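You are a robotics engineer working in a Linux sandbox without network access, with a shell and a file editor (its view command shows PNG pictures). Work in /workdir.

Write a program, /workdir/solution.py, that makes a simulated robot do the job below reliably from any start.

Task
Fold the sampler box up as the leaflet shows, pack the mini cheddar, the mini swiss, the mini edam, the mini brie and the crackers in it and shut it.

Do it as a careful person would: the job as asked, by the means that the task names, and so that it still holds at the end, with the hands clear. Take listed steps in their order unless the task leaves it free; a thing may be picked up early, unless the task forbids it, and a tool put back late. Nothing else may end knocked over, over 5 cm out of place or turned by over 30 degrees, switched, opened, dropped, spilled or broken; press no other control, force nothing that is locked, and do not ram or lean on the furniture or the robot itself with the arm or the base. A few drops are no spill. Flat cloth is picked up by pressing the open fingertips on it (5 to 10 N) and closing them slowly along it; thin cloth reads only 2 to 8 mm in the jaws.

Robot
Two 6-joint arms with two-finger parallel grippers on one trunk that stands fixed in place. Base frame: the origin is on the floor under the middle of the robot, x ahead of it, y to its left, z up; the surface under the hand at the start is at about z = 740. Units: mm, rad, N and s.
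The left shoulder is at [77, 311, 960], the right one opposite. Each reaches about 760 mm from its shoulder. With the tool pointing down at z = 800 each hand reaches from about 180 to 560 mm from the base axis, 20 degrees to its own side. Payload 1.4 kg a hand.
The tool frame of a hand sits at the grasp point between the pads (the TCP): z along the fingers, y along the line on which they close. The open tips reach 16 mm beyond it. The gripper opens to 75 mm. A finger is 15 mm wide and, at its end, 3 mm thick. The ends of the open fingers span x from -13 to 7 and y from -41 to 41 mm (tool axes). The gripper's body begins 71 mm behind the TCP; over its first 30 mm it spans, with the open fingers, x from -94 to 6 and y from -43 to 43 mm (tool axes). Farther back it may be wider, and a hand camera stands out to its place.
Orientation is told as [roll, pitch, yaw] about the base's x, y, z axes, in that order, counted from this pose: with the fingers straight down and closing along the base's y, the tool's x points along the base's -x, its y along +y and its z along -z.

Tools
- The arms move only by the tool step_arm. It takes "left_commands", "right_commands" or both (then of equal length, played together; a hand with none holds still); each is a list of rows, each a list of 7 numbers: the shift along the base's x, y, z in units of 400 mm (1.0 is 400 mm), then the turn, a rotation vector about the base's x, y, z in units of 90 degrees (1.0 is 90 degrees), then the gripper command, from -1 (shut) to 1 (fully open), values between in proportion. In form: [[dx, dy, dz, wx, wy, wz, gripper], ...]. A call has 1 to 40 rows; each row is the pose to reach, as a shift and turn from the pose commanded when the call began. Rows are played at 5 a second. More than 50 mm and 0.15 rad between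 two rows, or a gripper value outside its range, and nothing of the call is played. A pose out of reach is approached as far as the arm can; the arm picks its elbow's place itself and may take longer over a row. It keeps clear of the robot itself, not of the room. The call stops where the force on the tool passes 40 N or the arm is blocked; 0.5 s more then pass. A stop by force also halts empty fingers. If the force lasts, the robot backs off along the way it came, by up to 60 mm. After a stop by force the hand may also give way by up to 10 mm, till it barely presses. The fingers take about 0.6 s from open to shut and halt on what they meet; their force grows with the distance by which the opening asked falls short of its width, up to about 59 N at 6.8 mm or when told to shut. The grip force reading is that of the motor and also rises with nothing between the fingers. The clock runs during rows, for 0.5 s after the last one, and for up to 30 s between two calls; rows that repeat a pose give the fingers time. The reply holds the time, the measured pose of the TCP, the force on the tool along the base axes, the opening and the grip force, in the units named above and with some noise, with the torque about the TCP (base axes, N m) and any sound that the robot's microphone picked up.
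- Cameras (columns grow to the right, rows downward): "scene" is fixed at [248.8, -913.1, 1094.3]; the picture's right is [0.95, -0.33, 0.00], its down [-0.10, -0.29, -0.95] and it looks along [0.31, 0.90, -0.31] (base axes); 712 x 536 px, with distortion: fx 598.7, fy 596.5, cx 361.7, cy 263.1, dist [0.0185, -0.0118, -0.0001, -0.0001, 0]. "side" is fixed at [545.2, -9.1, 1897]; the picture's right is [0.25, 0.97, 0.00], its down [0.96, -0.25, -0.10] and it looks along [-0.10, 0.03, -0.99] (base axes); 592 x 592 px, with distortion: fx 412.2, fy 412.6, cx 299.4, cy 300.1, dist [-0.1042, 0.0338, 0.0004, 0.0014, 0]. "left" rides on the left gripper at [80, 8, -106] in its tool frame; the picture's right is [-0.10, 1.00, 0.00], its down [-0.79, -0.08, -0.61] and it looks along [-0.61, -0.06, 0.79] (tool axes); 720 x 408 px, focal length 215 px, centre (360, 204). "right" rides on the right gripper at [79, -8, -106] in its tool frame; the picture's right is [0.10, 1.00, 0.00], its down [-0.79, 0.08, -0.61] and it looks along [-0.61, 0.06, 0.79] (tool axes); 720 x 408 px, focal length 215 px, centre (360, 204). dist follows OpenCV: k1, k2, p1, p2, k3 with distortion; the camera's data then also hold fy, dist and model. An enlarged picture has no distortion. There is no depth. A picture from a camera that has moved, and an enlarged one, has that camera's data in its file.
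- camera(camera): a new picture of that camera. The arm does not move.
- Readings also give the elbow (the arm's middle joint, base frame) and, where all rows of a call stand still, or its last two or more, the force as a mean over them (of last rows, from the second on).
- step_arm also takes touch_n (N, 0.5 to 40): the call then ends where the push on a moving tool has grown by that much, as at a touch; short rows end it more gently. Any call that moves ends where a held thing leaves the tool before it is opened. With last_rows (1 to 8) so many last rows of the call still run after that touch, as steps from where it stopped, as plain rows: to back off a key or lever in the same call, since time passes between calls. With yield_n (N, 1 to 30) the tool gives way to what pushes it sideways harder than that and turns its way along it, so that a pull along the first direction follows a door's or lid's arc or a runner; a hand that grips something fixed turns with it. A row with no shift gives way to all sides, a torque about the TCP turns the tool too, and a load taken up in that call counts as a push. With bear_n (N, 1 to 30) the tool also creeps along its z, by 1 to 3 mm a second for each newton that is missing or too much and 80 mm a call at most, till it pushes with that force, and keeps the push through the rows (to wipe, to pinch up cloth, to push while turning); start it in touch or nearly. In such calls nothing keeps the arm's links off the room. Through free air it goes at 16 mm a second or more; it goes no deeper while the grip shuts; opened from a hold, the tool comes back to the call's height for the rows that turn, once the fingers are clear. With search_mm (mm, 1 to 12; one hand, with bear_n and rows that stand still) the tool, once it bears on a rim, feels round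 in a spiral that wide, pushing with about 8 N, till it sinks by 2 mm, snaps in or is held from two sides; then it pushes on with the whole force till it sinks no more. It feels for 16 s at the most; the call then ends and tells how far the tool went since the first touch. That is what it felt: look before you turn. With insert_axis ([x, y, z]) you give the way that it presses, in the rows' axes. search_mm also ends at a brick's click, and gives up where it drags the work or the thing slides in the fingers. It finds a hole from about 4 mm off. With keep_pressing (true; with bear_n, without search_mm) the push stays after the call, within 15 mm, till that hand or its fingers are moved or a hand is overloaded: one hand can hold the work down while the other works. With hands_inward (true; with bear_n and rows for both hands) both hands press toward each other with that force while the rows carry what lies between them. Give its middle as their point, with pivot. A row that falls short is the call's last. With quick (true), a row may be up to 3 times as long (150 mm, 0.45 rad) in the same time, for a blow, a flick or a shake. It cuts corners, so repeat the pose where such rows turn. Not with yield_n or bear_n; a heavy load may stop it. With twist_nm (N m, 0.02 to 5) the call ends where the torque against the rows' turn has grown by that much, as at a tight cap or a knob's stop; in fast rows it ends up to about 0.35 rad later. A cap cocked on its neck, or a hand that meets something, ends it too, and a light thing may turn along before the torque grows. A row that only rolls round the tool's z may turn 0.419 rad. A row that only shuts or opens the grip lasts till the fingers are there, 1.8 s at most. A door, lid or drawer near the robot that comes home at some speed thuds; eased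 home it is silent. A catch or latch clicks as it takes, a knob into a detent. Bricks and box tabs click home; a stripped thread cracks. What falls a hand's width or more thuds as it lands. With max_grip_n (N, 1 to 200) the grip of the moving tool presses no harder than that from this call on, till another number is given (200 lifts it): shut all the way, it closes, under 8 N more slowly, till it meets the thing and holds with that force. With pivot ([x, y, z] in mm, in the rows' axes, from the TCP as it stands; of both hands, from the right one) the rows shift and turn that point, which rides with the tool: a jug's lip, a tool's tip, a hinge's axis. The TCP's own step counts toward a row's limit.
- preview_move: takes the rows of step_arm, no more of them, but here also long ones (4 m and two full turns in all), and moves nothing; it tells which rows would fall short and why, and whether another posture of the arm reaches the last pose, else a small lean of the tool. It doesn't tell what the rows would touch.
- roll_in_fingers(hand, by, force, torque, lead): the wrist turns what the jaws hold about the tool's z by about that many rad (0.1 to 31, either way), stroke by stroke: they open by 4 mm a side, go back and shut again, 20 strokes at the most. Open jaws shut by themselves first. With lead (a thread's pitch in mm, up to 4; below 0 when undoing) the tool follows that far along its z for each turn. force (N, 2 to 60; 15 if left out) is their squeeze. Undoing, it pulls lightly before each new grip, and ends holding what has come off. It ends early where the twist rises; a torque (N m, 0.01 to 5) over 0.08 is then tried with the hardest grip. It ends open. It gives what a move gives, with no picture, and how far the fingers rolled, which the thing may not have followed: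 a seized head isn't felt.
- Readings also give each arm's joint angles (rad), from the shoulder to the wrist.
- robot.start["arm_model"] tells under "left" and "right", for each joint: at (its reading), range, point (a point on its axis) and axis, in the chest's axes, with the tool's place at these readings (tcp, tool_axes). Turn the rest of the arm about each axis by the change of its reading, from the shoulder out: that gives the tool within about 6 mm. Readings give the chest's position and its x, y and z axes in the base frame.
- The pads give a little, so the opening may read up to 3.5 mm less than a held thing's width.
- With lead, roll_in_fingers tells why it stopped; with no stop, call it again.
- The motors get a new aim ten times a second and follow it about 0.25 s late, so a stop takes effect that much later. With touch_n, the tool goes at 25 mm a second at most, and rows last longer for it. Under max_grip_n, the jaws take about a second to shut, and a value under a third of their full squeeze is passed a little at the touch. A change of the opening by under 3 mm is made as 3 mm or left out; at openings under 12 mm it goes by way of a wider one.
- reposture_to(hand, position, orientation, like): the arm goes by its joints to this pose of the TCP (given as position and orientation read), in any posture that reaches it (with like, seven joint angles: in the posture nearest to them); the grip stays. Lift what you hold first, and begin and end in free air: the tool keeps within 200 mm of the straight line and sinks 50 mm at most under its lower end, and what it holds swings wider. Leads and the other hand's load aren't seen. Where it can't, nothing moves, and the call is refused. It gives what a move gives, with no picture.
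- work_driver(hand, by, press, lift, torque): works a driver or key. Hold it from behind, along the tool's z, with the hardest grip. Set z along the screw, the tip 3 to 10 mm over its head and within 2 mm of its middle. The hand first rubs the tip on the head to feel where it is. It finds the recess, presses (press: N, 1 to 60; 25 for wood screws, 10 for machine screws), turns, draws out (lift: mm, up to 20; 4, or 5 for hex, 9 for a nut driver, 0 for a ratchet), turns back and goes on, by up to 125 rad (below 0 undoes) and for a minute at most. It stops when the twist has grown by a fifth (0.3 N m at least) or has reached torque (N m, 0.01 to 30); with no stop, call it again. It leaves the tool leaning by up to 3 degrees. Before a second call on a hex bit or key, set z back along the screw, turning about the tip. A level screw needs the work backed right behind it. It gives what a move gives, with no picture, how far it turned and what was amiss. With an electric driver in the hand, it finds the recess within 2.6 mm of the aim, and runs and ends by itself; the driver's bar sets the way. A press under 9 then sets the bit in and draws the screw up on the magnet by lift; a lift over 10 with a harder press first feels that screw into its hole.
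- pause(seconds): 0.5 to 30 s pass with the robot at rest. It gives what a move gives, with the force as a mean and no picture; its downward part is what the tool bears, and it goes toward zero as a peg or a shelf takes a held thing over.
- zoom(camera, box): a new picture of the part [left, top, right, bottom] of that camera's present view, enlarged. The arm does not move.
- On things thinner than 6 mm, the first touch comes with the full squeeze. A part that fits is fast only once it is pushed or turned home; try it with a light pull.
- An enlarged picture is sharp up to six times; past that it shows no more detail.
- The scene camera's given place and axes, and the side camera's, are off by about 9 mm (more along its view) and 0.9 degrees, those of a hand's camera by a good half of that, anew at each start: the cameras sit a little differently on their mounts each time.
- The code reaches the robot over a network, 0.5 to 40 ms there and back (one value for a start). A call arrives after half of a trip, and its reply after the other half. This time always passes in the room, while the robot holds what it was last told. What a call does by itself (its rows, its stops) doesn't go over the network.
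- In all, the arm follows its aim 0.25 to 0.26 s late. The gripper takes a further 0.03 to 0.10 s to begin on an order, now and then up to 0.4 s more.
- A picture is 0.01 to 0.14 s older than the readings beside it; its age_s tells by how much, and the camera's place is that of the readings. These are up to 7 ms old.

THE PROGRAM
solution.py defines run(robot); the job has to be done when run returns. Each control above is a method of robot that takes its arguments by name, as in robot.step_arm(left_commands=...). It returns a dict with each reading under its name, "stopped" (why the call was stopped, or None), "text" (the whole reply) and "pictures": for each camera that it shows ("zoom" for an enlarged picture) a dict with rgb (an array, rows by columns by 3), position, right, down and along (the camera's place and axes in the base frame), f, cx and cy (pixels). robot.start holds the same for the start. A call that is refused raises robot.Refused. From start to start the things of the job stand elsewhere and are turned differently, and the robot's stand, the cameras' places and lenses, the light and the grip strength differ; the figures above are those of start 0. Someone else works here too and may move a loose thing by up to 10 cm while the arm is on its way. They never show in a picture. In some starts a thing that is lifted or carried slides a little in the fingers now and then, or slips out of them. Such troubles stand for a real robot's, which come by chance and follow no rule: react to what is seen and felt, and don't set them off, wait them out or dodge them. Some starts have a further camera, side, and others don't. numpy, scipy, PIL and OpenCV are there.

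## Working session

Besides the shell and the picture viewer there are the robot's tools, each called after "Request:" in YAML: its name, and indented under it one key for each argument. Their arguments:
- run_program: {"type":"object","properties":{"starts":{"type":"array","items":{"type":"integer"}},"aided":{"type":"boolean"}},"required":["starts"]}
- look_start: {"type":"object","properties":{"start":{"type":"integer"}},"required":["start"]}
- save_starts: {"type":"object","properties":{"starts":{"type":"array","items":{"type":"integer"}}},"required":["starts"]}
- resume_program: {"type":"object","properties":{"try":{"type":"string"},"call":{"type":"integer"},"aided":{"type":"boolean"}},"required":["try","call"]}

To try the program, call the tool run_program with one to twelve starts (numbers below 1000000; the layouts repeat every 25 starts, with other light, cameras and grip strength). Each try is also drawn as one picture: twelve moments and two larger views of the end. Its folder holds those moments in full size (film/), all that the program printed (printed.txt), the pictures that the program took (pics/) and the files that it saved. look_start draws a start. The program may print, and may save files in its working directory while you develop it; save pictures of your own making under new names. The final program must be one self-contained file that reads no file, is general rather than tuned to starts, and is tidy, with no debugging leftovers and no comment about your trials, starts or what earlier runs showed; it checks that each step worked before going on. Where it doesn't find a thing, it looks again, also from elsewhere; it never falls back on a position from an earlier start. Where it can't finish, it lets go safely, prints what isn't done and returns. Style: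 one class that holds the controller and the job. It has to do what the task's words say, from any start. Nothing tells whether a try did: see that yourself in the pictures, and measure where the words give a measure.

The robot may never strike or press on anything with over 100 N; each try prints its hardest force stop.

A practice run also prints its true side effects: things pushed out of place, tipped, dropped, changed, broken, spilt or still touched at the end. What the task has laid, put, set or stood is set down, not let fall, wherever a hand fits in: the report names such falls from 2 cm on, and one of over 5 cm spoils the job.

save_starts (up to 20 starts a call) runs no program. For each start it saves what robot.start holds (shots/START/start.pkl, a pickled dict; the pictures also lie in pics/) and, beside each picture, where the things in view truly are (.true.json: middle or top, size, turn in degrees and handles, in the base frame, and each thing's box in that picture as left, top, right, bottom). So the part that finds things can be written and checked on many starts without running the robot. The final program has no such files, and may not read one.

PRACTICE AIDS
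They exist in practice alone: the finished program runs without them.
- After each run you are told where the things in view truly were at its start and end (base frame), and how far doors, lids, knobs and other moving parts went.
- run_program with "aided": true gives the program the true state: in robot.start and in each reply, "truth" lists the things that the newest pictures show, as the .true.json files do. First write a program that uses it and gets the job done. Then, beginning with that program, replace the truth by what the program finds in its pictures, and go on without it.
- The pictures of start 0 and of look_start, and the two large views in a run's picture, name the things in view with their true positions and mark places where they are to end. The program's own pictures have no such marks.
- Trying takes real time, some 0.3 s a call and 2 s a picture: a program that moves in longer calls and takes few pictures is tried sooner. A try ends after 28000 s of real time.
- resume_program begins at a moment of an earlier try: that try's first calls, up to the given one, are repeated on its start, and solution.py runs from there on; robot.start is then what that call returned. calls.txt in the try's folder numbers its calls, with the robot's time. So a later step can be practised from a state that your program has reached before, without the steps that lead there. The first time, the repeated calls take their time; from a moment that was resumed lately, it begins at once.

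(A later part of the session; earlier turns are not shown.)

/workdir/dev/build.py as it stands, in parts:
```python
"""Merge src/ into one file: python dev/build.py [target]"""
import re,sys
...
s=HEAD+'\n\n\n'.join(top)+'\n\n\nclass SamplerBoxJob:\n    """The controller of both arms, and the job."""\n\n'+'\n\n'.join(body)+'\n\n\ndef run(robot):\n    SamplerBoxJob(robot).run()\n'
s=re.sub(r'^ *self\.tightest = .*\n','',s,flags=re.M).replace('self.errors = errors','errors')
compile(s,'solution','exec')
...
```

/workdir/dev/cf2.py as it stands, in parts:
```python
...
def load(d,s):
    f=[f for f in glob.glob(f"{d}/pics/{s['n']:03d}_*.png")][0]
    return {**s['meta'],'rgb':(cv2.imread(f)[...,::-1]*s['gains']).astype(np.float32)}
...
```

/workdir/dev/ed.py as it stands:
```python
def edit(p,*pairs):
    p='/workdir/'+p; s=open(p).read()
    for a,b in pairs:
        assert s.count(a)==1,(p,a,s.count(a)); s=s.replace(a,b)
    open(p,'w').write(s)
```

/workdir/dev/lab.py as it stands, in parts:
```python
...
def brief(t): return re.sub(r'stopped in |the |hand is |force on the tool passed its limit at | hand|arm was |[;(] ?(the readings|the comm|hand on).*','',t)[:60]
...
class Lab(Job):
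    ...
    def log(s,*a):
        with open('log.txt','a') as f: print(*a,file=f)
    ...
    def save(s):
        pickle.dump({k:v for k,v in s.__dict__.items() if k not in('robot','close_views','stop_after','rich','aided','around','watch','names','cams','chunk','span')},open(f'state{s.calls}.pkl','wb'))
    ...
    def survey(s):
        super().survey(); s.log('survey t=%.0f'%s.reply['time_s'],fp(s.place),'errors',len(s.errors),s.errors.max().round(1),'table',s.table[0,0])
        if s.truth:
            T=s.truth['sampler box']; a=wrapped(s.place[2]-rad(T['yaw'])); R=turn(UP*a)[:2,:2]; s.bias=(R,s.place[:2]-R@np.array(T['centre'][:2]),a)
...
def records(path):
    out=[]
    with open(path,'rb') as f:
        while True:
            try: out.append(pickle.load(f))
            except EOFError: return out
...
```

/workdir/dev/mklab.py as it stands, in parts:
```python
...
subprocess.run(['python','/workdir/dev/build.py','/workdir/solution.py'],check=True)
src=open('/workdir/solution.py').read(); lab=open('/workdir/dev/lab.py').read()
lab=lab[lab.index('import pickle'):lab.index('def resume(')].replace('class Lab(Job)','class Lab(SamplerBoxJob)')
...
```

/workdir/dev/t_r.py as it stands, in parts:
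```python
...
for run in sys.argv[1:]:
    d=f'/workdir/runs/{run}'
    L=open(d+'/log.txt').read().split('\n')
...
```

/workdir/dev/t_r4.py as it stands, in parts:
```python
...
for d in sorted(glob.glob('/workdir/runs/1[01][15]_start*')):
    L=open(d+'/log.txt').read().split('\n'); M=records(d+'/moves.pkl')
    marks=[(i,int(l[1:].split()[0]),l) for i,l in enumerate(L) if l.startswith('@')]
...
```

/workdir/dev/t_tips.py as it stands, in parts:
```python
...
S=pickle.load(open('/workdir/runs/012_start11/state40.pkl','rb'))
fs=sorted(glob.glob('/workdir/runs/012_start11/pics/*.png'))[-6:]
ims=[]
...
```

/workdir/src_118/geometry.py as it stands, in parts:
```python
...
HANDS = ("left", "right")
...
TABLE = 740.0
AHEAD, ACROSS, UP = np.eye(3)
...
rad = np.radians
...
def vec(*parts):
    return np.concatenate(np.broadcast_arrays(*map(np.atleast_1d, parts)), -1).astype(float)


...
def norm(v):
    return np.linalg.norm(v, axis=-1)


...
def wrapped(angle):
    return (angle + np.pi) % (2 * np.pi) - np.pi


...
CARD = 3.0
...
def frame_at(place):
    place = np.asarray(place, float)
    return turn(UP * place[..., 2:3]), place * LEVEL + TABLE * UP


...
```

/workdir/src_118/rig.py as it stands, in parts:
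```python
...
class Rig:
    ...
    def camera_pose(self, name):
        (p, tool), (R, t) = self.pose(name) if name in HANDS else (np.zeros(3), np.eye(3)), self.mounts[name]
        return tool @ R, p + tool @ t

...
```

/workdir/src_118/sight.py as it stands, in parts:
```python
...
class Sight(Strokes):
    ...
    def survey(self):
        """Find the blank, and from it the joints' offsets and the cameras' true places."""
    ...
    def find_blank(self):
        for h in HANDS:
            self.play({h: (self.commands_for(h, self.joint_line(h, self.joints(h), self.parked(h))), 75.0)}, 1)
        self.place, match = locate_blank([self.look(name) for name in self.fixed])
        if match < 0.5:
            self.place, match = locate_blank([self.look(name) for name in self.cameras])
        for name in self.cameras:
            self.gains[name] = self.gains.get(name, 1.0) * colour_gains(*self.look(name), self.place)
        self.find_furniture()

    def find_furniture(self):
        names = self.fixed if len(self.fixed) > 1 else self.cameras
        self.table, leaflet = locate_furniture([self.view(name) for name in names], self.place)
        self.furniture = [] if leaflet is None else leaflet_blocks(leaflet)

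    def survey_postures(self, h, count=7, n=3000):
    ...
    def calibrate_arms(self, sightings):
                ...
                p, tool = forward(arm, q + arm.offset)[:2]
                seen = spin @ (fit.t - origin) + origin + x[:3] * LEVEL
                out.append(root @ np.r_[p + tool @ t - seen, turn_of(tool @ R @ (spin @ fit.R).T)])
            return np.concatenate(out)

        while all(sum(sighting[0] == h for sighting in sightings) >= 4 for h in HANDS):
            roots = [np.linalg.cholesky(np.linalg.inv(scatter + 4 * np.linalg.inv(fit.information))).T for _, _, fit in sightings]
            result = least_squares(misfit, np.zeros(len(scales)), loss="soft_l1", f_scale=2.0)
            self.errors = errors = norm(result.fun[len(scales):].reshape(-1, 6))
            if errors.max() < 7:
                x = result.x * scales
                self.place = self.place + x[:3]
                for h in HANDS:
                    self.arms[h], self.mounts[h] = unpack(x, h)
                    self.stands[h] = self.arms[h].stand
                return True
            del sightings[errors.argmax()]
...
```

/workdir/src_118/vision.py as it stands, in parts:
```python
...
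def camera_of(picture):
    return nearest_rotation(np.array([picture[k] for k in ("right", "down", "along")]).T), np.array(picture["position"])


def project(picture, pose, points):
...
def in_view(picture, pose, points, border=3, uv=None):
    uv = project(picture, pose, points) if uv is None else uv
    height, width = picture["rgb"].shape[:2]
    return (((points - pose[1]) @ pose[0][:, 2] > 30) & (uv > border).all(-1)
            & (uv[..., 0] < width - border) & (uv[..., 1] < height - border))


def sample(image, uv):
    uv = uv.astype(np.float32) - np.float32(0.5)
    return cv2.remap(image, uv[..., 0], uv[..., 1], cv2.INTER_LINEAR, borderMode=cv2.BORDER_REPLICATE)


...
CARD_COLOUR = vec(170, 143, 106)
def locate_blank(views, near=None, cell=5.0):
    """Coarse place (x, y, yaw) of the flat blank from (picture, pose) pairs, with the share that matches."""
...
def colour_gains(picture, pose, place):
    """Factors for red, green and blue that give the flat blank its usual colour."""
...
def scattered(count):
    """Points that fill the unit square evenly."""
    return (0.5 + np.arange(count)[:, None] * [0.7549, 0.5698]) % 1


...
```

```bash
cd /workdir/dev && cat > t_cal.py <<'EOF'
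import sys; from lab import *
import json
from PIL import Image
run=sys.argv[1]; S=run.split('start')[1]; D=f'/workdir/runs/{run}'
start=pickle.load(open(f'/workdir/shots/{S}/start.pkl','rb'))
mv={m['n']:m for m in records(D+'/moves.pkl')}
calls=[l.split()[-1] for l in open(D+'/calls.txt')]
pics=sorted(f for f in glob.glob(D+'/pics/*.png') if not os.path.basename(f).startswith('000'))
ncall=[i+1 for i,c in enumerate(calls) if c in('camera','zoom')]
class R: pass
r=R(); r.start=start
class Re(Job):
    k=0; m=None
    def play(s,*a,**k): pass
    def travel(s,*a,**k): s.sync()
    def stand_by(s,*a,**k): pass
    def sync(s):
        s.m=mv[max(n for n in mv if n<ncall[s.k])]; s.command={h:s.m[h]['cmd'] for h in HANDS}
    def read_joints(s,h): return s.m[h]['q'] if s.m else super().read_joints(h)
    def look(s,name,points=None,margin=12):
        s.sync(); f=pics[s.k]; s.k+=1; s.last=f
        assert (points is not None and 'zoom' in f) or name in f,(name,f)
        base=dict(s.cameras[name]) if points is None else {}
        p={**base,**json.load(open(f[:-4]+'.json')),'rgb':np.array(Image.open(f).convert('RGB'))}
        return {**p,'rgb':(p['rgb']*s.gains.get(name,1.)).astype(np.float32)},s.camera_pose(name)
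    def sight_blank(s,name,close=True):
        f=super().sight_blank(name,close); print(os.path.basename(s.last),None if f is None else (f.count,f.t.round(1))); return f
    def calibrate_arms(s,si):
        ok=super().calibrate_arms(si); print('cal',ok,len(si),getattr(s,'errors',None)); return ok
j=Re(r)
try: j.survey()
except Exception as e: print(repr(e))
print(j.gains,j.place)
EOF
python t_cal.py 118_start410
```

```text
013_zoom.png (np.int64(339), array([ 405.4,  290.2, 1880. ]))
017_left.png (np.int64(251), array([403.8, 244.7, 967. ]))
020_left.png (np.int64(253), array([508.9,  -0.5, 979.7]))
024_left.png (np.int64(184), array([426.1, 204.3, 944.6]))
027_left.png (np.int64(246), array([218.7, 269.6, 978.6]))
031_left.png None
034_left.png (np.int64(219), array([371.6,  52.7, 965.7]))
038_left.png (np.int64(117), array([ 167.5, -263.1,  911.7]))
044_right.png None
047_right.png None
051_right.png None
054_right.png None
058_right.png None
061_right.png None
065_right.png None
068_zoom.png (np.int64(341), array([ 405.8,  290. , 1880.1]))
cal False 6 None
082_zoom.png (np.int64(340), array([ 405.6,  289.8, 1880.2]))
086_left.png (np.int64(261), array([ 387.8,   -1.2, 1023.5]))
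089_left.png (np.int64(171), array([365.9, 220.6, 952.6]))
093_left.png (np.int64(177), array([432.7, 180.2, 965.1]))
096_left.png None
100_left.png (np.int64(209), array([219.6,  15.8, 951.4]))
103_left.png (np.int64(209), array([269.2,  80.6, 986.7]))
107_left.png (np.int64(278), array([136.6,  -1.6, 973.8]))
113_right.png None
116_right.png None
120_right.png None
123_right.png None
127_right.png None
130_right.png None
133_right.png None
137_zoom.png (np.int64(340), array([ 405.4,  290.1, 1880.1]))
cal False 6 None
150_zoom.png (np.int64(340), array([ 405.3,  290.1, 1880.1]))
153_left.png (np.int64(183), array([496.8, 152.2, 956.3]))
157_left.png (np.int64(247), array([370.8, 229.9, 977.7]))
160_left.png (np.int64(214), array([ 472. ,   57. , 1026.1]))
163_left.png (np.int64(272), array([171.6, 351.8, 965.3]))
167_left.png (np.int64(208), array([408.7, 282.2, 976.9]))
170_left.png (np.int64(162), array([168.7, -84.9, 890.3]))
173_left.png (np.int64(277), array([149.2,   8.5, 962.6]))
179_right.png None
182_right.png None
186_right.png None
189_right.png None
192_right.png None
196_right.png None
199_right.png None
202_zoom.png (np.int64(341), array([ 405.7,  290. , 1880.1]))
cal False 7 None
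216_zoom.png (np.int64(339), array([ 405.5,  290.1, 1880.1]))
219_left.png (np.int64(266), array([ 398.3,  124.7, 1006.5]))
222_left.png (np.int64(166), array([373.2, -43.4, 990.6]))
226_left.png (np.int64(177), array([456.4, 162. , 942.2]))
229_left.png (np.int64(250), array([223.7, 254.9, 879.6]))
232_left.png (np.int64(264), array([328.3, -27.7, 986.9]))
235_left.png (np.int64(124), array([ 253. , -146.5,  945.7]))
239_left.png (np.int64(263), array([164. ,  -8.1, 960.7]))
244_right.png None
248_right.png None
251_right.png None
254_right.png None
257_right.png None
261_right.png None
264_right.png None
267_zoom.png (np.int64(340), array([ 405.7,  290.1, 1880.1]))
cal False 7 None
Setback('the cameras could not be calibrated')
{'scene': array([0.9, 0.9, 0.8]), 'right': 1.0, 'left': array([0.9, 0.9, 0.9]), 'side': array([0.9, 0.9, 0.9])} [405.  160.    3.1]
```

```bash
cd /workdir/dev && sed -n 1,58p ../src/vision.py && python -c "
from PIL import Image
import numpy as np
D='/workdir/runs/118_start410/pics/'
a=[np.array(Image.open(D+f).convert('RGB')) for f in ['008_right.png','044_right.png','051_right.png','017_left.png']]
Image.fromarray(np.vstack([np.hstack(a[:2]),np.hstack(a[2:])])).resize((1080,612)).save('m.png')
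"
```

```text
from geometry import *

# ------------------------------------------------------------------ pictures


def camera_of(picture):
    return nearest_rotation(np.array([picture[k] for k in ("right", "down", "along")]).T), np.array(picture["position"])


def project(picture, pose, points):
    d = (points - pose[1]) @ pose[0]
    x, y = d[..., 0] / np.maximum(d[..., 2], 1.0), d[..., 1] / np.maximum(d[..., 2], 1.0)
    if "dist" in picture:
        k1, k2, p1, p2, k3 = picture["dist"]
        r = np.minimum(x * x + y * y, 1.5)
        gain = 1 + r * (k1 + r * (k2 + r * k3))
        x, y = x * gain + 2 * p1 * x * y + p2 * (r + 2 * x * x), y * gain + p1 * (r + 2 * y * y) + 2 * p2 * x * y
    return np.stack([picture["cx"] + picture["f"] * x, picture["cy"] + picture.get("fy", picture["f"]) * y], -1)


def in_view(picture, pose, points, border=3, uv=None):
    uv = project(picture, pose, points) if uv is None else uv
    height, width = picture["rgb"].shape[:2]
    return (((points - pose[1]) @ pose[0][:, 2] > 30) & (uv > border).all(-1)
            & (uv[..., 0] < width - border) & (uv[..., 1] < height - border))


def sample(image, uv):
    uv = uv.astype(np.float32) - np.float32(0.5)
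    return cv2.remap(image, uv[..., 0], uv[..., 1], cv2.INTER_LINEAR, borderMode=cv2.BORDER_REPLICATE)


def colour_masks(picture):
    """Pixels that have the colour of card, and pixels that have the colour of the table."""
    smooth = cv2.GaussianBlur(picture["rgb"].astype(np.float32), (0, 0), 1.0)
    red, green, blue = np.moveaxis(smooth, 2, 0)
    total = red + green + blue + 10
    card = ((red - green) / total > 0.03) & ((green - blue) / total > 0.015) & (total > 110) & (blue / total > 0.17)
    return card.astype(np.float32), ((green - red) / total > 0.05).astype(np.float32) * (green > blue)


def flat_outline(step=5.0):
    points, directions = [], []
    for panel in PANELS.values():
        for a, b in zip(panel.outline, np.roll(panel.outline, -1, 0)):
            along, count = unit(b - a), int(np.linalg.norm(b - a) // step)
            for i in range(count):
                p = a + (b - a) * (i + 0.5) / count
                outside = (float(p[0] + 6 * along[1]), float(p[1] - 6 * along[0]))
                if all(cv2.pointPolygonTest(q.outline, outside, False) < 0 for q in PANELS.values()):
                    points.append([*p, CARD])
                    directions.append([*along, 0])
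    return np.array(points), np.array(directions)


FLAT_POINTS, FLAT_DIRECTIONS = flat_outline()
CARD_COLOUR = vec(170, 143, 106)
```

View /workdir/dev/m.png

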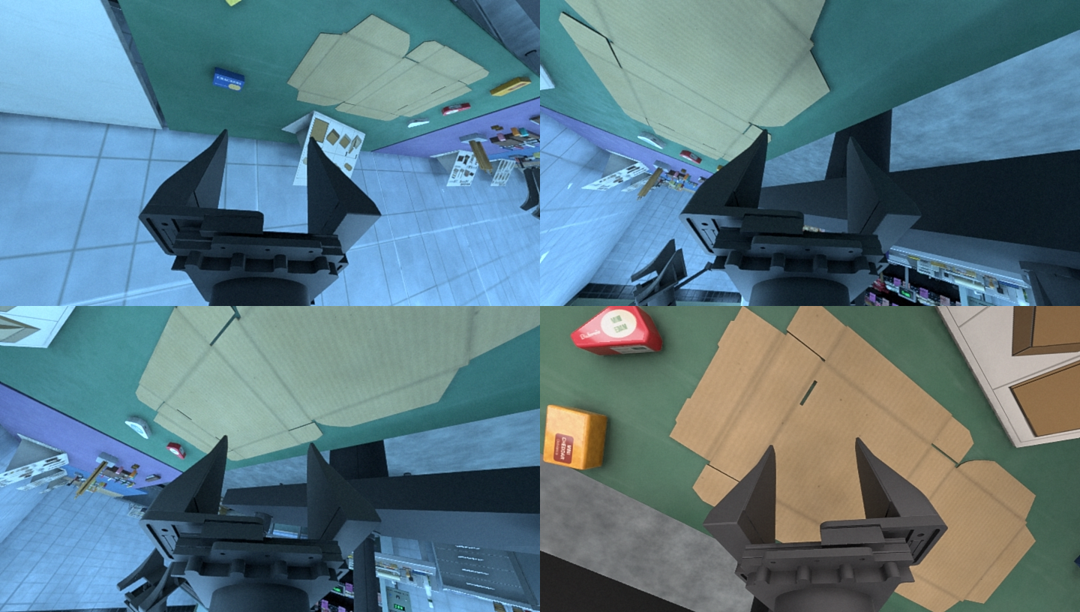

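Request:
save_starts:
  starts: [500,501,502,503,504,505,506,507,508,509,510,511,512,513,514,515,516,517,518,519]

```text
shots/500: start.pkl, pics/000_scene.true.json, pics/000_right.true.json, pics/000_left.true.json, pics/000_side.true.json
shots/501: start.pkl, pics/000_scene.true.json, pics/000_right.true.json, pics/000_left.true.json, pics/000_side.true.json
shots/502: start.pkl, pics/000_scene.true.json, pics/000_right.true.json, pics/000_left.true.json, pics/000_side.true.json
shots/503: start.pkl, pics/000_scene.true.json, pics/000_right.true.json, pics/000_left.true.json, pics/000_side.true.json
shots/504: start.pkl, pics/000_scene.true.json, pics/000_right.true.json, pics/000_left.true.json, pics/000_side.true.json
shots/505: start.pkl, pics/000_scene.true.json, pics/000_right.true.json, pics/000_left.true.json, pics/000_side.true.json
shots/506: start.pkl, pics/000_scene.true.json, pics/000_right.true.json, pics/000_left.true.json, pics/000_side.true.json
shots/507: start.pkl, pics/000_scene.true.json, pics/000_right.true.json, pics/000_left.true.json, pics/000_side.true.json
shots/508: start.pkl, pics/000_scene.true.json, pics/000_right.true.json, pics/000_left.true.json, pics/000_side.true.json
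shots/509: start.pkl, pics/000_scene.true.json, pics/000_right.true.json, pics/000_left.true.json, pics/000_side.true.json
shots/510: start.pkl, pics/000_scene.true.json, pics/000_right.true.json, pics/000_left.true.json, pics/000_side.true.json
shots/511: start.pkl, pics/000_scene.true.json, pics/000_right.true.json, pics/000_left.true.json, pics/000_side.true.json
shots/512: start.pkl, pics/000_scene.true.json, pics/000_right.true.json, pics/000_left.true.json, pics/000_side.true.json
shots/513: start.pkl, pics/000_scene.true.json, pics/000_right.true.json, pics/000_left.true.json, pics/000_side.true.json
shots/514: start.pkl, pics/000_scene.true.json, pics/000_right.true.json, pics/000_left.true.json, pics/000_side.true.json
shots/515: start.pkl, pics/000_scene.true.json, pics/000_right.true.json, pics/000_left.true.json, pics/000_side.true.json
shots/516: start.pkl, pics/000_scene.true.json, pics/000_right.true.json, pics/000_left.true.json, pics/000_side.true.json
shots/517: start.pkl, pics/000_scene.true.json, pics/000_right.true.json, pics/000_left.true.json, pics/000_side.true.json
shots/518: start.pkl, pics/000_scene.true.json, pics/000_right.true.json, pics/000_left.true.json, pics/000_side.true.json
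shots/519: start.pkl, pics/000_scene.true.json, pics/000_right.true.json, pics/000_left.true.json, pics/000_side.true.json
```

```bash
cd /workdir && ls shots | tr '\n' ' '; ls shots/410 shots/410/pics; head -c 1500 shots/410/pics/000_right.true.json; grep -n "gains" src/*.py
```

```text
0 1 10 100 101 102 103 104 105 106 107 108 109 11 110 111 112 113 114 115 116 117 118 119 12 13 14 15 16 17 18 19 2 20 21 22 23 24 3 4 410 5 500 501 502 503 504 505 506 507 508 509 510 511 512 513 514 515 516 517 518 519 6 7 8 9 shots/410:
pics
start.pkl

shots/410/pics:
000_left.json
000_left.png
000_left.true.json
000_right.json
000_right.png
000_right.true.json
000_scene.json
000_scene.png
000_scene.true.json
000_side.json
000_side.png
000_side.true.json
{"time_s": 0.0, "things": [{"name": "sampler box", "centre": [407.0, 151.0, 741.0], "size": [193.0, 203.0, 3.0], "yaw": -179.0, "tilt": 0, "foot_top_z": [740.0, 743.0], "box": [620, 113, 720, 211]}, {"name": "mini cheddar", "centre": [258.0, 439.0, 751.0], "size": [66.0, 40.0, 22.0], "yaw": -162.0, "tilt": 0, "foot_top_z": [740.0, 762.0]}, {"name": "sampler box inside", "top": [407.0, 150.0, 743.0], "size": [166.0, 166.0], "yaw": -179.0}, {"name": "mini swiss", "centre": [310.0, -409.0, 751.0], "size": [75.0, 48.0, 22.0], "yaw": 152.0, "tilt": 0, "foot_top_z": [740.0, 762.0], "box": [370, 5, 425, 84]}, {"name": "mini edam", "centre": [385.0, 451.0, 751.0], "size": [75.0, 48.0, 22.0], "yaw": -35.0, "tilt": 0, "foot_top_z": [740.0, 762.0]}, {"name": "mini brie", "centre": [502.0, 436.0, 751.0], "size": [75.0, 50.0, 22.0], "yaw": -45.0, "tilt": 0, "foot_top_z": [740.0, 762.0]}, {"name": "crackers", "centre": [523.0, -398.0, 751.0], "size": [75.0, 42.0, 22.0], "yaw": 86.0, "tilt": 0, "foot_top_z": [740.0, 762.0], "box": [355, 181, 401,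 211]}, {"name": "sampler box right front ear", "centre": [281.0, 277.0, 741.0], "handles": [[285.0, 299.0, 741.0]], "moves": "turns", "axis": [1.0, 0.02, 0.0], "pivot": [281.0, 247.0, 741.0], "now": -0.0, "shut_open": [90.0, 0.0]}, {"name": "sampler box right side", "centre": [283.0, 149.0, 741.0], "moves": "turns", "axis": [-0.02, 1.0, 0.0], "pivot": [310.0, 150.0, 741.0], "now": 0.0, "shut_open": [90.0, 0.0]}, {"name": "sampler box front wall", "src/rig.py:14:        self.cameras, self.mounts, self.gains = robot.start["pictures"], {}, {}
src/rig.py:73:        return {**picture, "rgb": (picture["rgb"] * self.gains.get(name, 1.0)).astype(np.float32)}, pose
src/rig.py:101:        """Joint commands that lead the true joints along path against friction and give the pushes."""
src/sight.py:39:            self.gains[name] = self.gains.get(name, 1.0) * colour_gains(*self.look(name), self.place)
src/sight.py:165:        """Look till each item is clearly seen, or nothing speaks against its being where it was."""
src/strokes.py:329:        """The shut fingers stand against the front or back wall, once they have pushed it upright."""
src/vision.py:83:def colour_gains(picture, pose, place):
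src/vision.py:418:    """For each item, how much each pixel speaks for it: its own colours do, and those of the table and the box's floor against."""
```

```bash
cd /workdir/dev && cat > t_col.py <<'EOF'
from lab import *
import json
rows=[]
def truth(S):
    for f in glob.glob(f'/workdir/shots/{S}/pics/*.true.json'):
        for t in json.load(open(f))['things']:
            if t['name']=='sampler box': return np.r_[t['centre'][:2],rad(t['yaw'])]
if __name__=='__main__':
  for S in sorted(map(int,os.listdir('/workdir/shots'))):
    st=pickle.load(open(f'/workdir/shots/{S}/start.pkl','rb')); T=truth(S)
    views=[(p,camera_of(p)) for n,p in st['pictures'].items() if n not in HANDS]
    place,match=locate_blank(views)
    out=f'{S} {match:.2f} {norm(place[:2]-T[:2]):.0f} {np.degrees(wrapped(2*(place[2]-T[2]))/2):.0f}'
    for n,p in st['pictures'].items():
        axes,origin=frame_at(place); pose=camera_of(p)
        pts=origin+CARD*UP+(scattered(400)*[160,420]-[80,90])@axes.T[:2]
        c=sample(p['rgb'].astype(np.float32),project(p,pose,pts[None]))[in_view(p,pose,pts[None])]
        c=c[c.sum(1)>200]
        if len(c)>100: rows.append((S,n,*np.median(c,0),match))
    if match<.75 or norm(place[:2]-T[:2])>25: print(out,list(st['pictures']))
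  A=np.array([r[2:5] for r in rows]); L=np.log(A/CARD_COLOUR); 
  print(len(rows)); x=L[:,0]-L[:,1]; y=L[:,2]-L[:,1]
  np.set_printoptions(precision=2)
  for v in (x,y,L[:,1]): print(np.percentile(v,[0,1,5,25,50,75,95,99,100]))
  for i in np.argsort(-np.hypot(x,y))[:14]: print(rows[i][:2],A[i],round(x[i],2),round(y[i],2),round(rows[i][-1],2))
EOF
python t_col.py
```

```text
1 0.83 25 1 ['scene', 'right', 'left', 'side']
8 0.71 25 3 ['scene', 'right', 'left', 'side']
15 0.75 15 0 ['scene', 'right', 'left', 'side']
16 0.77 47 -1 ['scene', 'right', 'left', 'side']
115 0.71 1 0 ['scene', 'right', 'left', 'side']
500 0.76 32 0 ['scene', 'right', 'left', 'side']
504 0.68 4 1 ['scene', 'right', 'left', 'side']
515 0.73 4 0 ['scene', 'right', 'left', 'side']
264
[-0.37 -0.09 -0.06 -0.03 -0.01  0.01  0.05  0.09  0.12]
[-0.12 -0.09 -0.07 -0.02  0.    0.03  0.08  0.1   0.34]
[-0.53 -0.3  -0.21 -0.08  0.    0.08  0.17  0.28  0.37]
(410, 'right') [130.31 158.22 148.66] -0.37 0.24 0.87
(15, 'scene') [91.07 84.33 87.78] -0.1 0.34 0.75
(113, 'right') [142.03 106.83  69.94] 0.11 -0.12 0.84
(17, 'right') [153.92 115.25  79.59] 0.12 -0.07 0.87
(14, 'left') [177.66 133.44  93.56] 0.11 -0.06 0.86
(8, 'scene') [170.83 145.28 122.06] -0.01 0.13 0.71
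(113, 'scene') [136.39 107.38  72.02] 0.07 -0.1 0.84
(113, 'left') [136.6  107.21  72.74] 0.07 -0.09 0.84
(104, 'scene') [170.27 152.79 124.15] -0.06 0.09 0.89
(23, 'right') [169.05 151.95 123.3 ] -0.07 0.09 0.92
(3, 'right') [160.94 127.74  86.38] 0.06 -0.09 0.94
(113, 'side') [142.06 112.73  76.55] 0.06 -0.09 0.84
(512, 'side') [177.   157.25 127.38] -0.05 0.09 0.83
(1, 'right') [177.99 158.15 128.03] -0.05 0.09 0.83
```

```bash
cd /workdir/dev && cat > t_col2.py <<'EOF'
from t_col import *
np.set_printoptions(precision=2)
def mat_colour(picture,pose):
    points=np.c_[scattered(1500)*[300,900]+[250,-450],np.full(1500,TABLE)][None]
    c=sample(picture['rgb'].astype(np.float32),project(picture,pose,points))[in_view(picture,pose,points)]
    g=(c[:,1]-c[:,0])/(c.sum(1)+60)
    return (np.median(c[g>np.percentile(g,75)],0) if len(c)>30 else None),len(c)
rows=[]
for S in sorted(map(int,os.listdir('/workdir/shots'))):
    st=pickle.load(open(f'/workdir/shots/{S}/start.pkl','rb')); T=truth(S)
    views=[(p,camera_of(p)) for n,p in st['pictures'].items() if n not in HANDS]
    place,match=locate_blank(views,near=None)
    for n,p in st['pictures'].items():
        g=colour_gains(p,camera_of(p),place); m,k=mat_colour(p,camera_of(p))
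        if m is None: print(S,n,'none'); continue
        rows.append((S,n,m,m*g,np.ndim(g),k))
A=np.array([r[3] for r in rows if r[4]]); print(len(A),len(rows)); print(np.median(A,0))
L=np.log(A/np.median(A,0)); x=L[:,0]-L[:,1]; y=L[:,2]-L[:,1]
for v in (x,y,L[:,1]): print(np.percentile(v,[0,1,5,25,50,75,95,99,100]))
R=[r for r in rows if r[4]]
for i in np.argsort(-np.hypot(x,y))[:10]: print(R[i],round(x[i],2),round(y[i],2))
print([r for r in rows if not r[4]])
EOF
python t_col2.py
```

```text
263 264
[ 76.07 104.97  86.03]
[-0.06 -0.05 -0.04 -0.02 -0.    0.01  0.04  0.08  0.18]
[-0.03 -0.02 -0.02 -0.01  0.    0.01  0.03  0.04  0.09]
[-0.19 -0.17 -0.14 -0.07  0.    0.09  0.2   0.25  0.29]
(16, 'side', array([85.  , 99.18, 89.13], dtype=float32), array([85.5 , 98.49, 88.29]), 1, 1500) 0.18 0.09
(16, 'scene', array([133.35, 167.19, 145.56], dtype=float32), array([ 96.67, 118.94, 101.51]), 1, 1500) 0.11 0.04
(111, 'side', array([ 80.32, 100.41,  89.14], dtype=float32), array([79.85, 99.72, 84.37]), 1, 1500) 0.1 0.03
(101, 'side', array([100.31, 130.44, 115.62], dtype=float32), array([74.14, 95.17, 81.71]), 1, 1500) 0.07 0.05
(518, 'scene', array([77.29, 99.97, 87.19], dtype=float32), array([ 92.53, 120.13, 102.69]), 1, 1500) 0.06 0.04
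(507, 'right', array([ 90.02, 115.77,  97.76], dtype=float32), array([ 82.27, 107.5 ,  90.9 ]), 1, 919) 0.05 0.03
(17, 'scene', array([ 88.21, 115.85, 106.21], dtype=float32), array([ 80.62, 105.52,  89.35]), 1, 1500) 0.05 0.03
(110, 'scene', array([76.31, 96.7 , 79.43], dtype=float32), array([ 77.22, 100.21,  82.54]), 1, 1500) 0.06 0.0
(20, 'right', array([55.22, 86.34, 72.19], dtype=float32), array([ 69.02, 101.21,  82.28]), 1, 1500) -0.06 -0.01
(109, 'scene', array([ 78.47, 105.34,  86.52], dtype=float32), array([ 86.62, 113.26,  95.53]), 1, 1500) 0.05 0.03
[(410, 'right', array([ 52.74, 109.93, 116.38], dtype=float32), array([ 52.74, 109.93, 116.38], dtype=float32), 0, 927)]
```

Request:
save_starts:
  starts: [520,521,522,523,524,525,526,527,528,529,530,531,532,533,534,535,536,537,538,539]

```text
shots/520: start.pkl, pics/000_scene.true.json, pics/000_right.true.json, pics/000_left.true.json, pics/000_side.true.json
shots/521: start.pkl, pics/000_scene.true.json, pics/000_right.true.json, pics/000_left.true.json, pics/000_side.true.json
shots/522: start.pkl, pics/000_scene.true.json, pics/000_right.true.json, pics/000_left.true.json, pics/000_side.true.json
shots/523: start.pkl, pics/000_scene.true.json, pics/000_right.true.json, pics/000_left.true.json, pics/000_side.true.json
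shots/524: start.pkl, pics/000_scene.true.json, pics/000_right.true.json, pics/000_left.true.json, pics/000_side.true.json
shots/525: start.pkl, pics/000_scene.true.json, pics/000_right.true.json, pics/000_left.true.json, pics/000_side.true.json
shots/526: start.pkl, pics/000_scene.true.json, pics/000_right.true.json, pics/000_left.true.json, pics/000_side.true.json
shots/527: start.pkl, pics/000_scene.true.json, pics/000_right.true.json, pics/000_left.true.json, pics/000_side.true.json
shots/528: start.pkl, pics/000_scene.true.json, pics/000_right.true.json, pics/000_left.true.json, pics/000_side.true.json
shots/529: start.pkl, pics/000_scene.true.json, pics/000_right.true.json, pics/000_left.true.json, pics/000_side.true.json
shots/530: start.pkl, pics/000_scene.true.json, pics/000_right.true.json, pics/000_left.true.json, pics/000_side.true.json
shots/531: start.pkl, pics/000_scene.true.json, pics/000_right.true.json, pics/000_left.true.json, pics/000_side.true.json
shots/532: start.pkl, pics/000_scene.true.json, pics/000_right.true.json, pics/000_left.true.json, pics/000_side.true.json
shots/533: start.pkl, pics/000_scene.true.json, pics/000_right.true.json, pics/000_left.true.json, pics/000_side.true.json
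shots/534: start.pkl, pics/000_scene.true.json, pics/000_right.true.json, pics/000_left.true.json, pics/000_side.true.json
shots/535: start.pkl, pics/000_scene.true.json, pics/000_right.true.json, pics/000_left.true.json, pics/000_side.true.json
shots/536: start.pkl, pics/000_scene.true.json, pics/000_right.true.json, pics/000_left.true.json, pics/000_side.true.json
shots/537: start.pkl, pics/000_scene.true.json, pics/000_right.true.json, pics/000_left.true.json, pics/000_side.true.json
shots/538: start.pkl, pics/000_scene.true.json, pics/000_right.true.json, pics/000_left.true.json, pics/000_side.true.json
shots/539: start.pkl, pics/000_scene.true.json, pics/000_right.true.json, pics/000_left.true.json, pics/000_side.true.json
```

Request:
save_starts:
  starts: [540,541,542,543,544,545,546,547,548,549,550,551,552,553,554,555,556,557,558,559]

```text
shots/540: start.pkl, pics/000_scene.true.json, pics/000_right.true.json, pics/000_left.true.json, pics/000_side.true.json
shots/541: start.pkl, pics/000_scene.true.json, pics/000_right.true.json, pics/000_left.true.json, pics/000_side.true.json
shots/542: start.pkl, pics/000_scene.true.json, pics/000_right.true.json, pics/000_left.true.json, pics/000_side.true.json
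shots/543: start.pkl, pics/000_scene.true.json, pics/000_right.true.json, pics/000_left.true.json, pics/000_side.true.json
shots/544: start.pkl, pics/000_scene.true.json, pics/000_right.true.json, pics/000_left.true.json, pics/000_side.true.json
shots/545: start.pkl, pics/000_scene.true.json, pics/000_right.true.json, pics/000_left.true.json, pics/000_side.true.json
shots/546: start.pkl, pics/000_scene.true.json, pics/000_right.true.json, pics/000_left.true.json, pics/000_side.true.json
shots/547: start.pkl, pics/000_scene.true.json, pics/000_right.true.json, pics/000_left.true.json, pics/000_side.true.json
shots/548: start.pkl, pics/000_scene.true.json, pics/000_right.true.json, pics/000_left.true.json, pics/000_side.true.json
shots/549: start.pkl, pics/000_scene.true.json, pics/000_right.true.json, pics/000_left.true.json, pics/000_side.true.json
shots/550: start.pkl, pics/000_scene.true.json, pics/000_right.true.json, pics/000_left.true.json, pics/000_side.true.json
shots/551: start.pkl, pics/000_scene.true.json, pics/000_right.true.json, pics/000_left.true.json, pics/000_side.true.json
shots/552: start.pkl, pics/000_scene.true.json, pics/000_right.true.json, pics/000_left.true.json, pics/000_side.true.json
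shots/553: start.pkl, pics/000_scene.true.json, pics/000_right.true.json, pics/000_left.true.json, pics/000_side.true.json
shots/554: start.pkl, pics/000_scene.true.json, pics/000_right.true.json, pics/000_left.true.json, pics/000_side.true.json
shots/555: start.pkl, pics/000_scene.true.json, pics/000_right.true.json, pics/000_left.true.json, pics/000_side.true.json
shots/556: start.pkl, pics/000_scene.true.json, pics/000_right.true.json, pics/000_left.true.json, pics/000_side.true.json
shots/557: start.pkl, pics/000_scene.true.json, pics/000_right.true.json, pics/000_left.true.json, pics/000_side.true.json
shots/558: start.pkl, pics/000_scene.true.json, pics/000_right.true.json, pics/000_left.true.json, pics/000_side.true.json
shots/559: start.pkl, pics/000_scene.true.json, pics/000_right.true.json, pics/000_left.true.json, pics/000_side.true.json
```

Request:
save_starts:
  starts: [560,561,562,563,564,565,566,567,568,569,570,571,572,573,574,575,576,577,578,579]

```text
shots/560: start.pkl, pics/000_scene.true.json, pics/000_right.true.json, pics/000_left.true.json, pics/000_side.true.json
shots/561: start.pkl, pics/000_scene.true.json, pics/000_right.true.json, pics/000_left.true.json, pics/000_side.true.json
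shots/562: start.pkl, pics/000_scene.true.json, pics/000_right.true.json, pics/000_left.true.json, pics/000_side.true.json
shots/563: start.pkl, pics/000_scene.true.json, pics/000_right.true.json, pics/000_left.true.json, pics/000_side.true.json
shots/564: start.pkl, pics/000_scene.true.json, pics/000_right.true.json, pics/000_left.true.json, pics/000_side.true.json
shots/565: start.pkl, pics/000_scene.true.json, pics/000_right.true.json, pics/000_left.true.json, pics/000_side.true.json
shots/566: start.pkl, pics/000_scene.true.json, pics/000_right.true.json, pics/000_left.true.json, pics/000_side.true.json
shots/567: start.pkl, pics/000_scene.true.json, pics/000_right.true.json, pics/000_left.true.json, pics/000_side.true.json
shots/568: start.pkl, pics/000_scene.true.json, pics/000_right.true.json, pics/000_left.true.json, pics/000_side.true.json
shots/569: start.pkl, pics/000_scene.true.json, pics/000_right.true.json, pics/000_left.true.json, pics/000_side.true.json
shots/570: start.pkl, pics/000_scene.true.json, pics/000_right.true.json, pics/000_left.true.json, pics/000_side.true.json
shots/571: start.pkl, pics/000_scene.true.json, pics/000_right.true.json, pics/000_left.true.json, pics/000_side.true.json
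shots/572: start.pkl, pics/000_scene.true.json, pics/000_right.true.json, pics/000_left.true.json, pics/000_side.true.json
shots/573: start.pkl, pics/000_scene.true.json, pics/000_right.true.json, pics/000_left.true.json, pics/000_side.true.json
shots/574: start.pkl, pics/000_scene.true.json, pics/000_right.true.json, pics/000_left.true.json, pics/000_side.true.json
shots/575: start.pkl, pics/000_scene.true.json, pics/000_right.true.json, pics/000_left.true.json, pics/000_side.true.json
shots/576: start.pkl, pics/000_scene.true.json, pics/000_right.true.json, pics/000_left.true.json, pics/000_side.true.json
shots/577: start.pkl, pics/000_scene.true.json, pics/000_right.true.json, pics/000_left.true.json, pics/000_side.true.json
shots/578: start.pkl, pics/000_scene.true.json, pics/000_right.true.json, pics/000_left.true.json, pics/000_side.true.json
shots/579: start.pkl, pics/000_scene.true.json, pics/000_right.true.json, pics/000_left.true.json, pics/000_side.true.json
```

```bash
cd /workdir/dev && cat > t_col3.py <<'EOF'
from t_col import *
np.set_printoptions(precision=2)
def mat_colour(picture,pose,pc=90):
    points=np.c_[scattered(2000)*[400,1000]+[200,-500],np.full(2000,TABLE)][None]
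    c=sample(picture['rgb'].astype(np.float32),project(picture,pose,points))[in_view(picture,pose,points)]
    g=(c[:,1]-c[:,0])/(c.sum(1)+60)
    return (np.median(c[g>np.percentile(g,pc)],0) if len(c)>30 else None),len(c)
rows=[]; nos=0
for S in sorted(map(int,os.listdir('/workdir/shots'))):
    st=pickle.load(open(f'/workdir/shots/{S}/start.pkl','rb')); T=truth(S)
    nos+='side' not in st['pictures']
    G={n:vec(76,105,86)/mat_colour(p,camera_of(p))[0] for n,p in st['pictures'].items()}
    P={n:{**p,'rgb':(p['rgb']*G[n]).astype(np.float32)} for n,p in st['pictures'].items()}
    place,match=locate_blank([(p,camera_of(p)) for n,p in P.items() if n not in HANDS],near=None)
    if match<.7 or norm(place[:2]-T[:2])>35: print(S,round(match,2),place[:2]-T[:2])
    for n,p in P.items():
        g=colour_gains(p,camera_of(p),place)
        gray=st['pictures'][n]['rgb'].astype(np.float32).mean(2); d=gray-cv2.GaussianBlur(gray,(0,0),1.); 
        rows.append((S,n,G[n]*g,g*np.ones(3),np.ndim(g),np.median(abs(d)),np.percentile(abs(d),99.5)))
pickle.dump(rows,open('col3.pkl','wb')); print('no side',nos,len(rows))
for k in (2,3):
    L=np.log([r[k] for r in rows]); x=L[:,0]-L[:,1]; y=L[:,2]-L[:,1]
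    for v in (x,y,L[:,1]): print(np.percentile(v,[0,1,5,25,50,75,95,99,100]))
    for i in np.argsort(-np.hypot(x,y))[:7]: print(rows[i][:2],rows[i][k])
print([r for r in rows if not r[4]])
for cam in ('scene','side','left'):
  for k in (5,6): print(cam,np.percentile([r[k] for r in rows if r[1]==cam],[0,1,5,25,50,75,95,99,100]))
EOF
time python t_col3.py
```

```text
504 0.68 [-2.  4.]
545 0.61 [-15.  52.]
546 0.68 [ 7. -1.]
562 0.74 [-34.  95.]
570 0.67 [ 30. -18.]
no side 0 504
[-0.12 -0.07 -0.05 -0.01  0.01  0.03  0.06  0.09  0.37]
[-0.24 -0.1  -0.08 -0.03  0.    0.02  0.07  0.09  0.12]
[-0.41 -0.29 -0.19 -0.09 -0.01  0.07  0.19  0.29  0.44]
(410, 'right') [1.3  0.9  0.71]
(546, 'side') [0.99 0.86 0.76]
(549, 'left') [0.86 0.97 1.09]
(113, 'right') [1.2  1.34 1.52]
(546, 'left') [1.05 0.93 0.85]
(17, 'right') [1.1  1.24 1.33]
(521, 'right') [1.29 1.17 1.06]
[-0.1  -0.07 -0.06 -0.04 -0.03 -0.02  0.01  0.03  0.07]
[-0.04 -0.03 -0.03 -0.01 -0.01  0.    0.01  0.02  0.04]
[-0.3  -0.25 -0.2  -0.12 -0.06  0.03  0.15  0.23  0.3 ]
(410, 'right') [0.79 0.86 0.88]
(520, 'right') [0.84 0.91 0.9 ]
(542, 'right') [0.86 0.93 0.94]
(521, 'left') [0.88 0.94 0.93]
(20, 'right') [0.89 0.96 0.95]
(521, 'right') [0.88 0.94 0.94]
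(515, 'left') [0.85 0.92 0.91]
[]
scene [0.5  0.51 0.55 0.66 0.8  1.11 1.41 1.47 1.5 ]
scene [17.66 19.27 20.71 24.28 29.71 39.22 44.53 47.15 49.19]
side [0.43 0.48 0.51 0.64 0.89 1.16 1.39 1.47 1.48]
side [16.62 17.07 19.43 22.78 27.52 33.4  38.51 42.42 42.73]
left [0.48 0.49 0.53 0.65 0.86 1.06 1.4  1.48 1.53]
left [ 9.75 11.09 12.03 15.8  22.62 29.3  44.62 48.11 52.84]
real	0m35.693s
user	0m35.285s
sys	0m0.272s
```

```bash
cd /workdir/dev && python -c "
from PIL import Image
import numpy as np
a=[np.hstack([np.array(Image.open(f'/workdir/shots/{S}/pics/000_{c}.png').convert('RGB').resize((480,400))) for c in ('scene','side')]) for S in (562,545)]
Image.fromarray(np.vstack(a)).save('m.png')
"
```

```text
(no output)
```

View /workdir/dev/m.png

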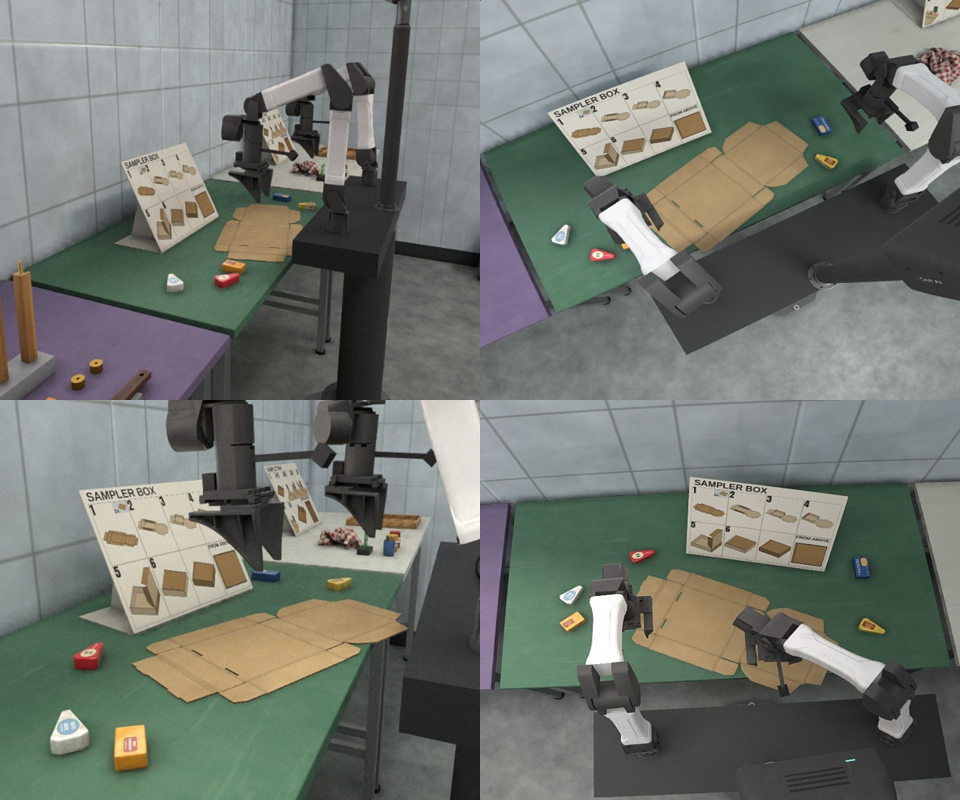

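```bash
cd /workdir && python - <<'EOF'
import sys,os; sys.path.insert(0,'dev')
from ed import edit
edit('src/vision.py',
('''def colour_gains(picture, pose, place):
    """Factors for red, green and blue that give the flat blank its usual colour."""
    axes, origin = frame_at(place)
    points = origin + CARD * UP + (scattered(400) * [160, 420] - [80, 90]) @ axes.T[:2]
    colours = sample(picture["rgb"], project(picture, pose, points[None]))[in_view(picture, pose, points[None])]
''','''def colours_at(picture, pose, points):
    return sample(picture["rgb"], project(picture, pose, points[None]))[in_view(picture, pose, points[None])]


def gains_by_table(picture, pose):
    """Rough factors for red, green and blue: they give the greenest part of the table its usual colour."""
    colours = colours_at(picture, pose, np.c_[scattered(2000) * [400, 1000] + [200, -500], np.full(2000, TABLE)])
    greenness = (colours[:, 1] - colours[:, 0]) / (colours.sum(1) + 60)
    return TABLE_COLOUR / np.median(colours[greenness >= np.percentile(greenness, 90)], 0) if len(colours) > 100 else 1.0


def gains_by_blank(picture, pose, place):
    """Factors for red, green and blue that give the flat blank its usual colour."""
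    axes, origin = frame_at(place)
    colours = colours_at(picture, pose, origin + CARD * UP + (scattered(400) * [160, 420] - [80, 90]) @ axes.T[:2])
'''),
('CARD_COLOUR = vec(170, 143, 106)','CARD_COLOUR, TABLE_COLOUR = vec(170, 143, 106), vec(72, 103, 84)'))
edit('src/sight.py',
('''        self.place, match = locate_blank([self.look(name) for name in self.fixed])
        if match < 0.5:
            self.place, match = locate_blank([self.look(name) for name in self.cameras])
        for name in self.cameras:
            self.gains[name] = self.gains.get(name, 1.0) * colour_gains(*self.look(name), self.place)
''','''        for name in self.cameras:
            self.gains[name] = self.gains[name] * gains_by_table(*self.look(name))
        looks = {name: self.look(name) for name in self.cameras}
        self.place, match = locate_blank([looks[name] for name in self.fixed[1:]])
        if match < 0.7:
            self.place, match = locate_blank(looks.values())
        for name in self.cameras:
            self.gains[name] = self.gains[name] * gains_by_blank(*looks[name], self.place)
'''),('self.errors = errors = norm','errors = norm'))
edit('src/rig.py',('''        self.cameras, self.mounts, self.gains = robot.start["pictures"], {}, {}
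''','''        self.cameras, self.mounts = robot.start["pictures"], {}
        self.gains = dict.fromkeys(self.cameras, 1.0)
'''),('self.gains.get(name, 1.0)','self.gains[name]'))
edit('dev/lab.py',(""",'errors',len(s.errors),s.errors.max().round(1),'table',s.table[0,0])""",""",'table',s.table[0,0],'gains',*[np.round(g,2).tolist() for g in s.gains.values() if np.ptp(np.log(g*np.ones(3)))>.25])"""))
edit('dev/build.py',(""".replace('self.errors = errors','errors')""",""))
EOF
cd dev && cat > t_first.py <<'EOF'
from lab import *
import json
from PIL import Image
for D in sorted(glob.glob('/workdir/runs/1[01][158]_start*')):
    try: l=[x for x in open(D+'/log.txt') if x.startswith('survey')][0]; T=np.array(eval(l.split()[2]),float)
    except Exception as e: T=None
    looks={}
    for n in ('scene','right','left','side'):
        f=[f for f in sorted(glob.glob(D+f'/pics/0[01]?_{n}.png')) if '000_' not in f]
        if not f: break
        p={**json.load(open(D+f'/pics/000_{n}.json')),**json.load(open(f[0][:-4]+'.json')),'rgb':np.array(Image.open(f[0]).convert('RGB')).astype(np.float32)}
        g=gains_by_table(p,camera_of(p)); looks[n]=({**p,'rgb':(p['rgb']*g).astype(np.float32)},camera_of(p))
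    else:
        out=[]
        for names in (['side'],['scene','right','left']):
            pl,m=locate_blank([looks[n] for n in names])
            if T is None: T=pl*[1,1,180/np.pi]
            out.append(f'{m:.2f} {norm(pl[:2]-T[:2]):.0f} {np.degrees(wrapped(pl[2]-rad(T[2]))):.0f}')
        g=np.array([gains_by_blank(*looks[n],pl)*np.ones(3) for n in looks]); L=np.log(g); L-=L[:,1:2]
        print(D[14:],out,abs(L).max().round(2))
EOF
python t_first.py | paste - - 
```

```text
101_start13 ['0.89 11 0', '0.86 36 -4'] 0.06	101_start14 ['0.91 13 -1', '0.85 29 -1'] 0.02
101_start15 ['0.77 28 -1', '0.64 40 -3'] 0.04	101_start18 ['0.95 10 1', '0.83 24 -1'] 0.02
101_start19 ['0.91 17 2', '0.81 43 0'] 0.06	101_start20 ['0.89 4 0', '0.86 30 -2'] 0.02
101_start21 ['0.94 13 -1', '0.95 23 -1'] 0.01	101_start23 ['0.88 17 0', '0.90 19 0'] 0.02
101_start24 ['0.91 14 0', '0.85 17 0'] 0.02	101_start3 ['0.94 7 0', '0.93 4 2'] 0.04
105_start253 ['0.93 4 0', '0.92 13 0'] 0.03	105_start261 ['0.88 7 -1', '0.88 25 -3'] 0.1
105_start262 ['0.89 11 1', '0.90 10 -1'] 0.02	105_start263 ['0.87 5 0', '0.84 28 -2'] 0.07
105_start265 ['0.82 10 -1', '0.65 31 1'] 0.05	105_start266 ['0.87 18 1', '0.86 12 -3'] 0.07
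105_start267 ['0.93 11 0', '0.90 9 -2'] 0.02	105_start268 ['0.95 11 1', '0.80 25 1'] 0.04
105_start270 ['0.89 13 0', '0.83 39 -6'] 0.01	105_start273 ['0.89 14 0', '0.81 31 0'] 0.06
111_start300 ['0.87 17 -1', '0.81 33 -1'] 0.05	111_start301 ['0.91 20 0', '0.92 23 -2'] 0.01
111_start302 ['0.89 14 -1', '0.86 6 -1'] 0.02	111_start304 ['0.90 9 1', '0.81 8 1'] 0.07
111_start307 ['0.93 18 0', '0.92 5 -2'] 0.03	111_start314 ['0.93 17 1', '0.89 24 -1'] 0.02
111_start319 ['0.90 17 2', '0.82 28 0'] 0.05	111_start321 ['0.93 13 1', '0.92 16 1'] 0.02
111_start322 ['0.88 7 0', '0.86 23 2'] 0.03	111_start324 ['0.91 17 0', '0.80 35 2'] 0.02
118_start400 ['0.87 0 0', '0.81 16 0'] 0.06	118_start401 ['0.91 0 0', '0.88 27 -2'] 0.01
118_start403 ['0.93 0 0', '0.69 25 2'] 0.05	118_start405 ['0.94 0 0', '0.80 61 -2'] 0.04
118_start406 ['0.87 0 0', '0.85 22 0'] 0.03	118_start408 ['0.87 0 0', '0.81 25 0'] 0.05
118_start409 ['0.93 0 0', '0.91 10 2'] 0.03	118_start410 ['0.94 0 0', '0.84 25 0'] 0.05
118_start417 ['0.94 0 0', '0.93 16 0'] 0.03	118_start421 ['0.92 0 0', '0.83 7 -2'] 0.01
```

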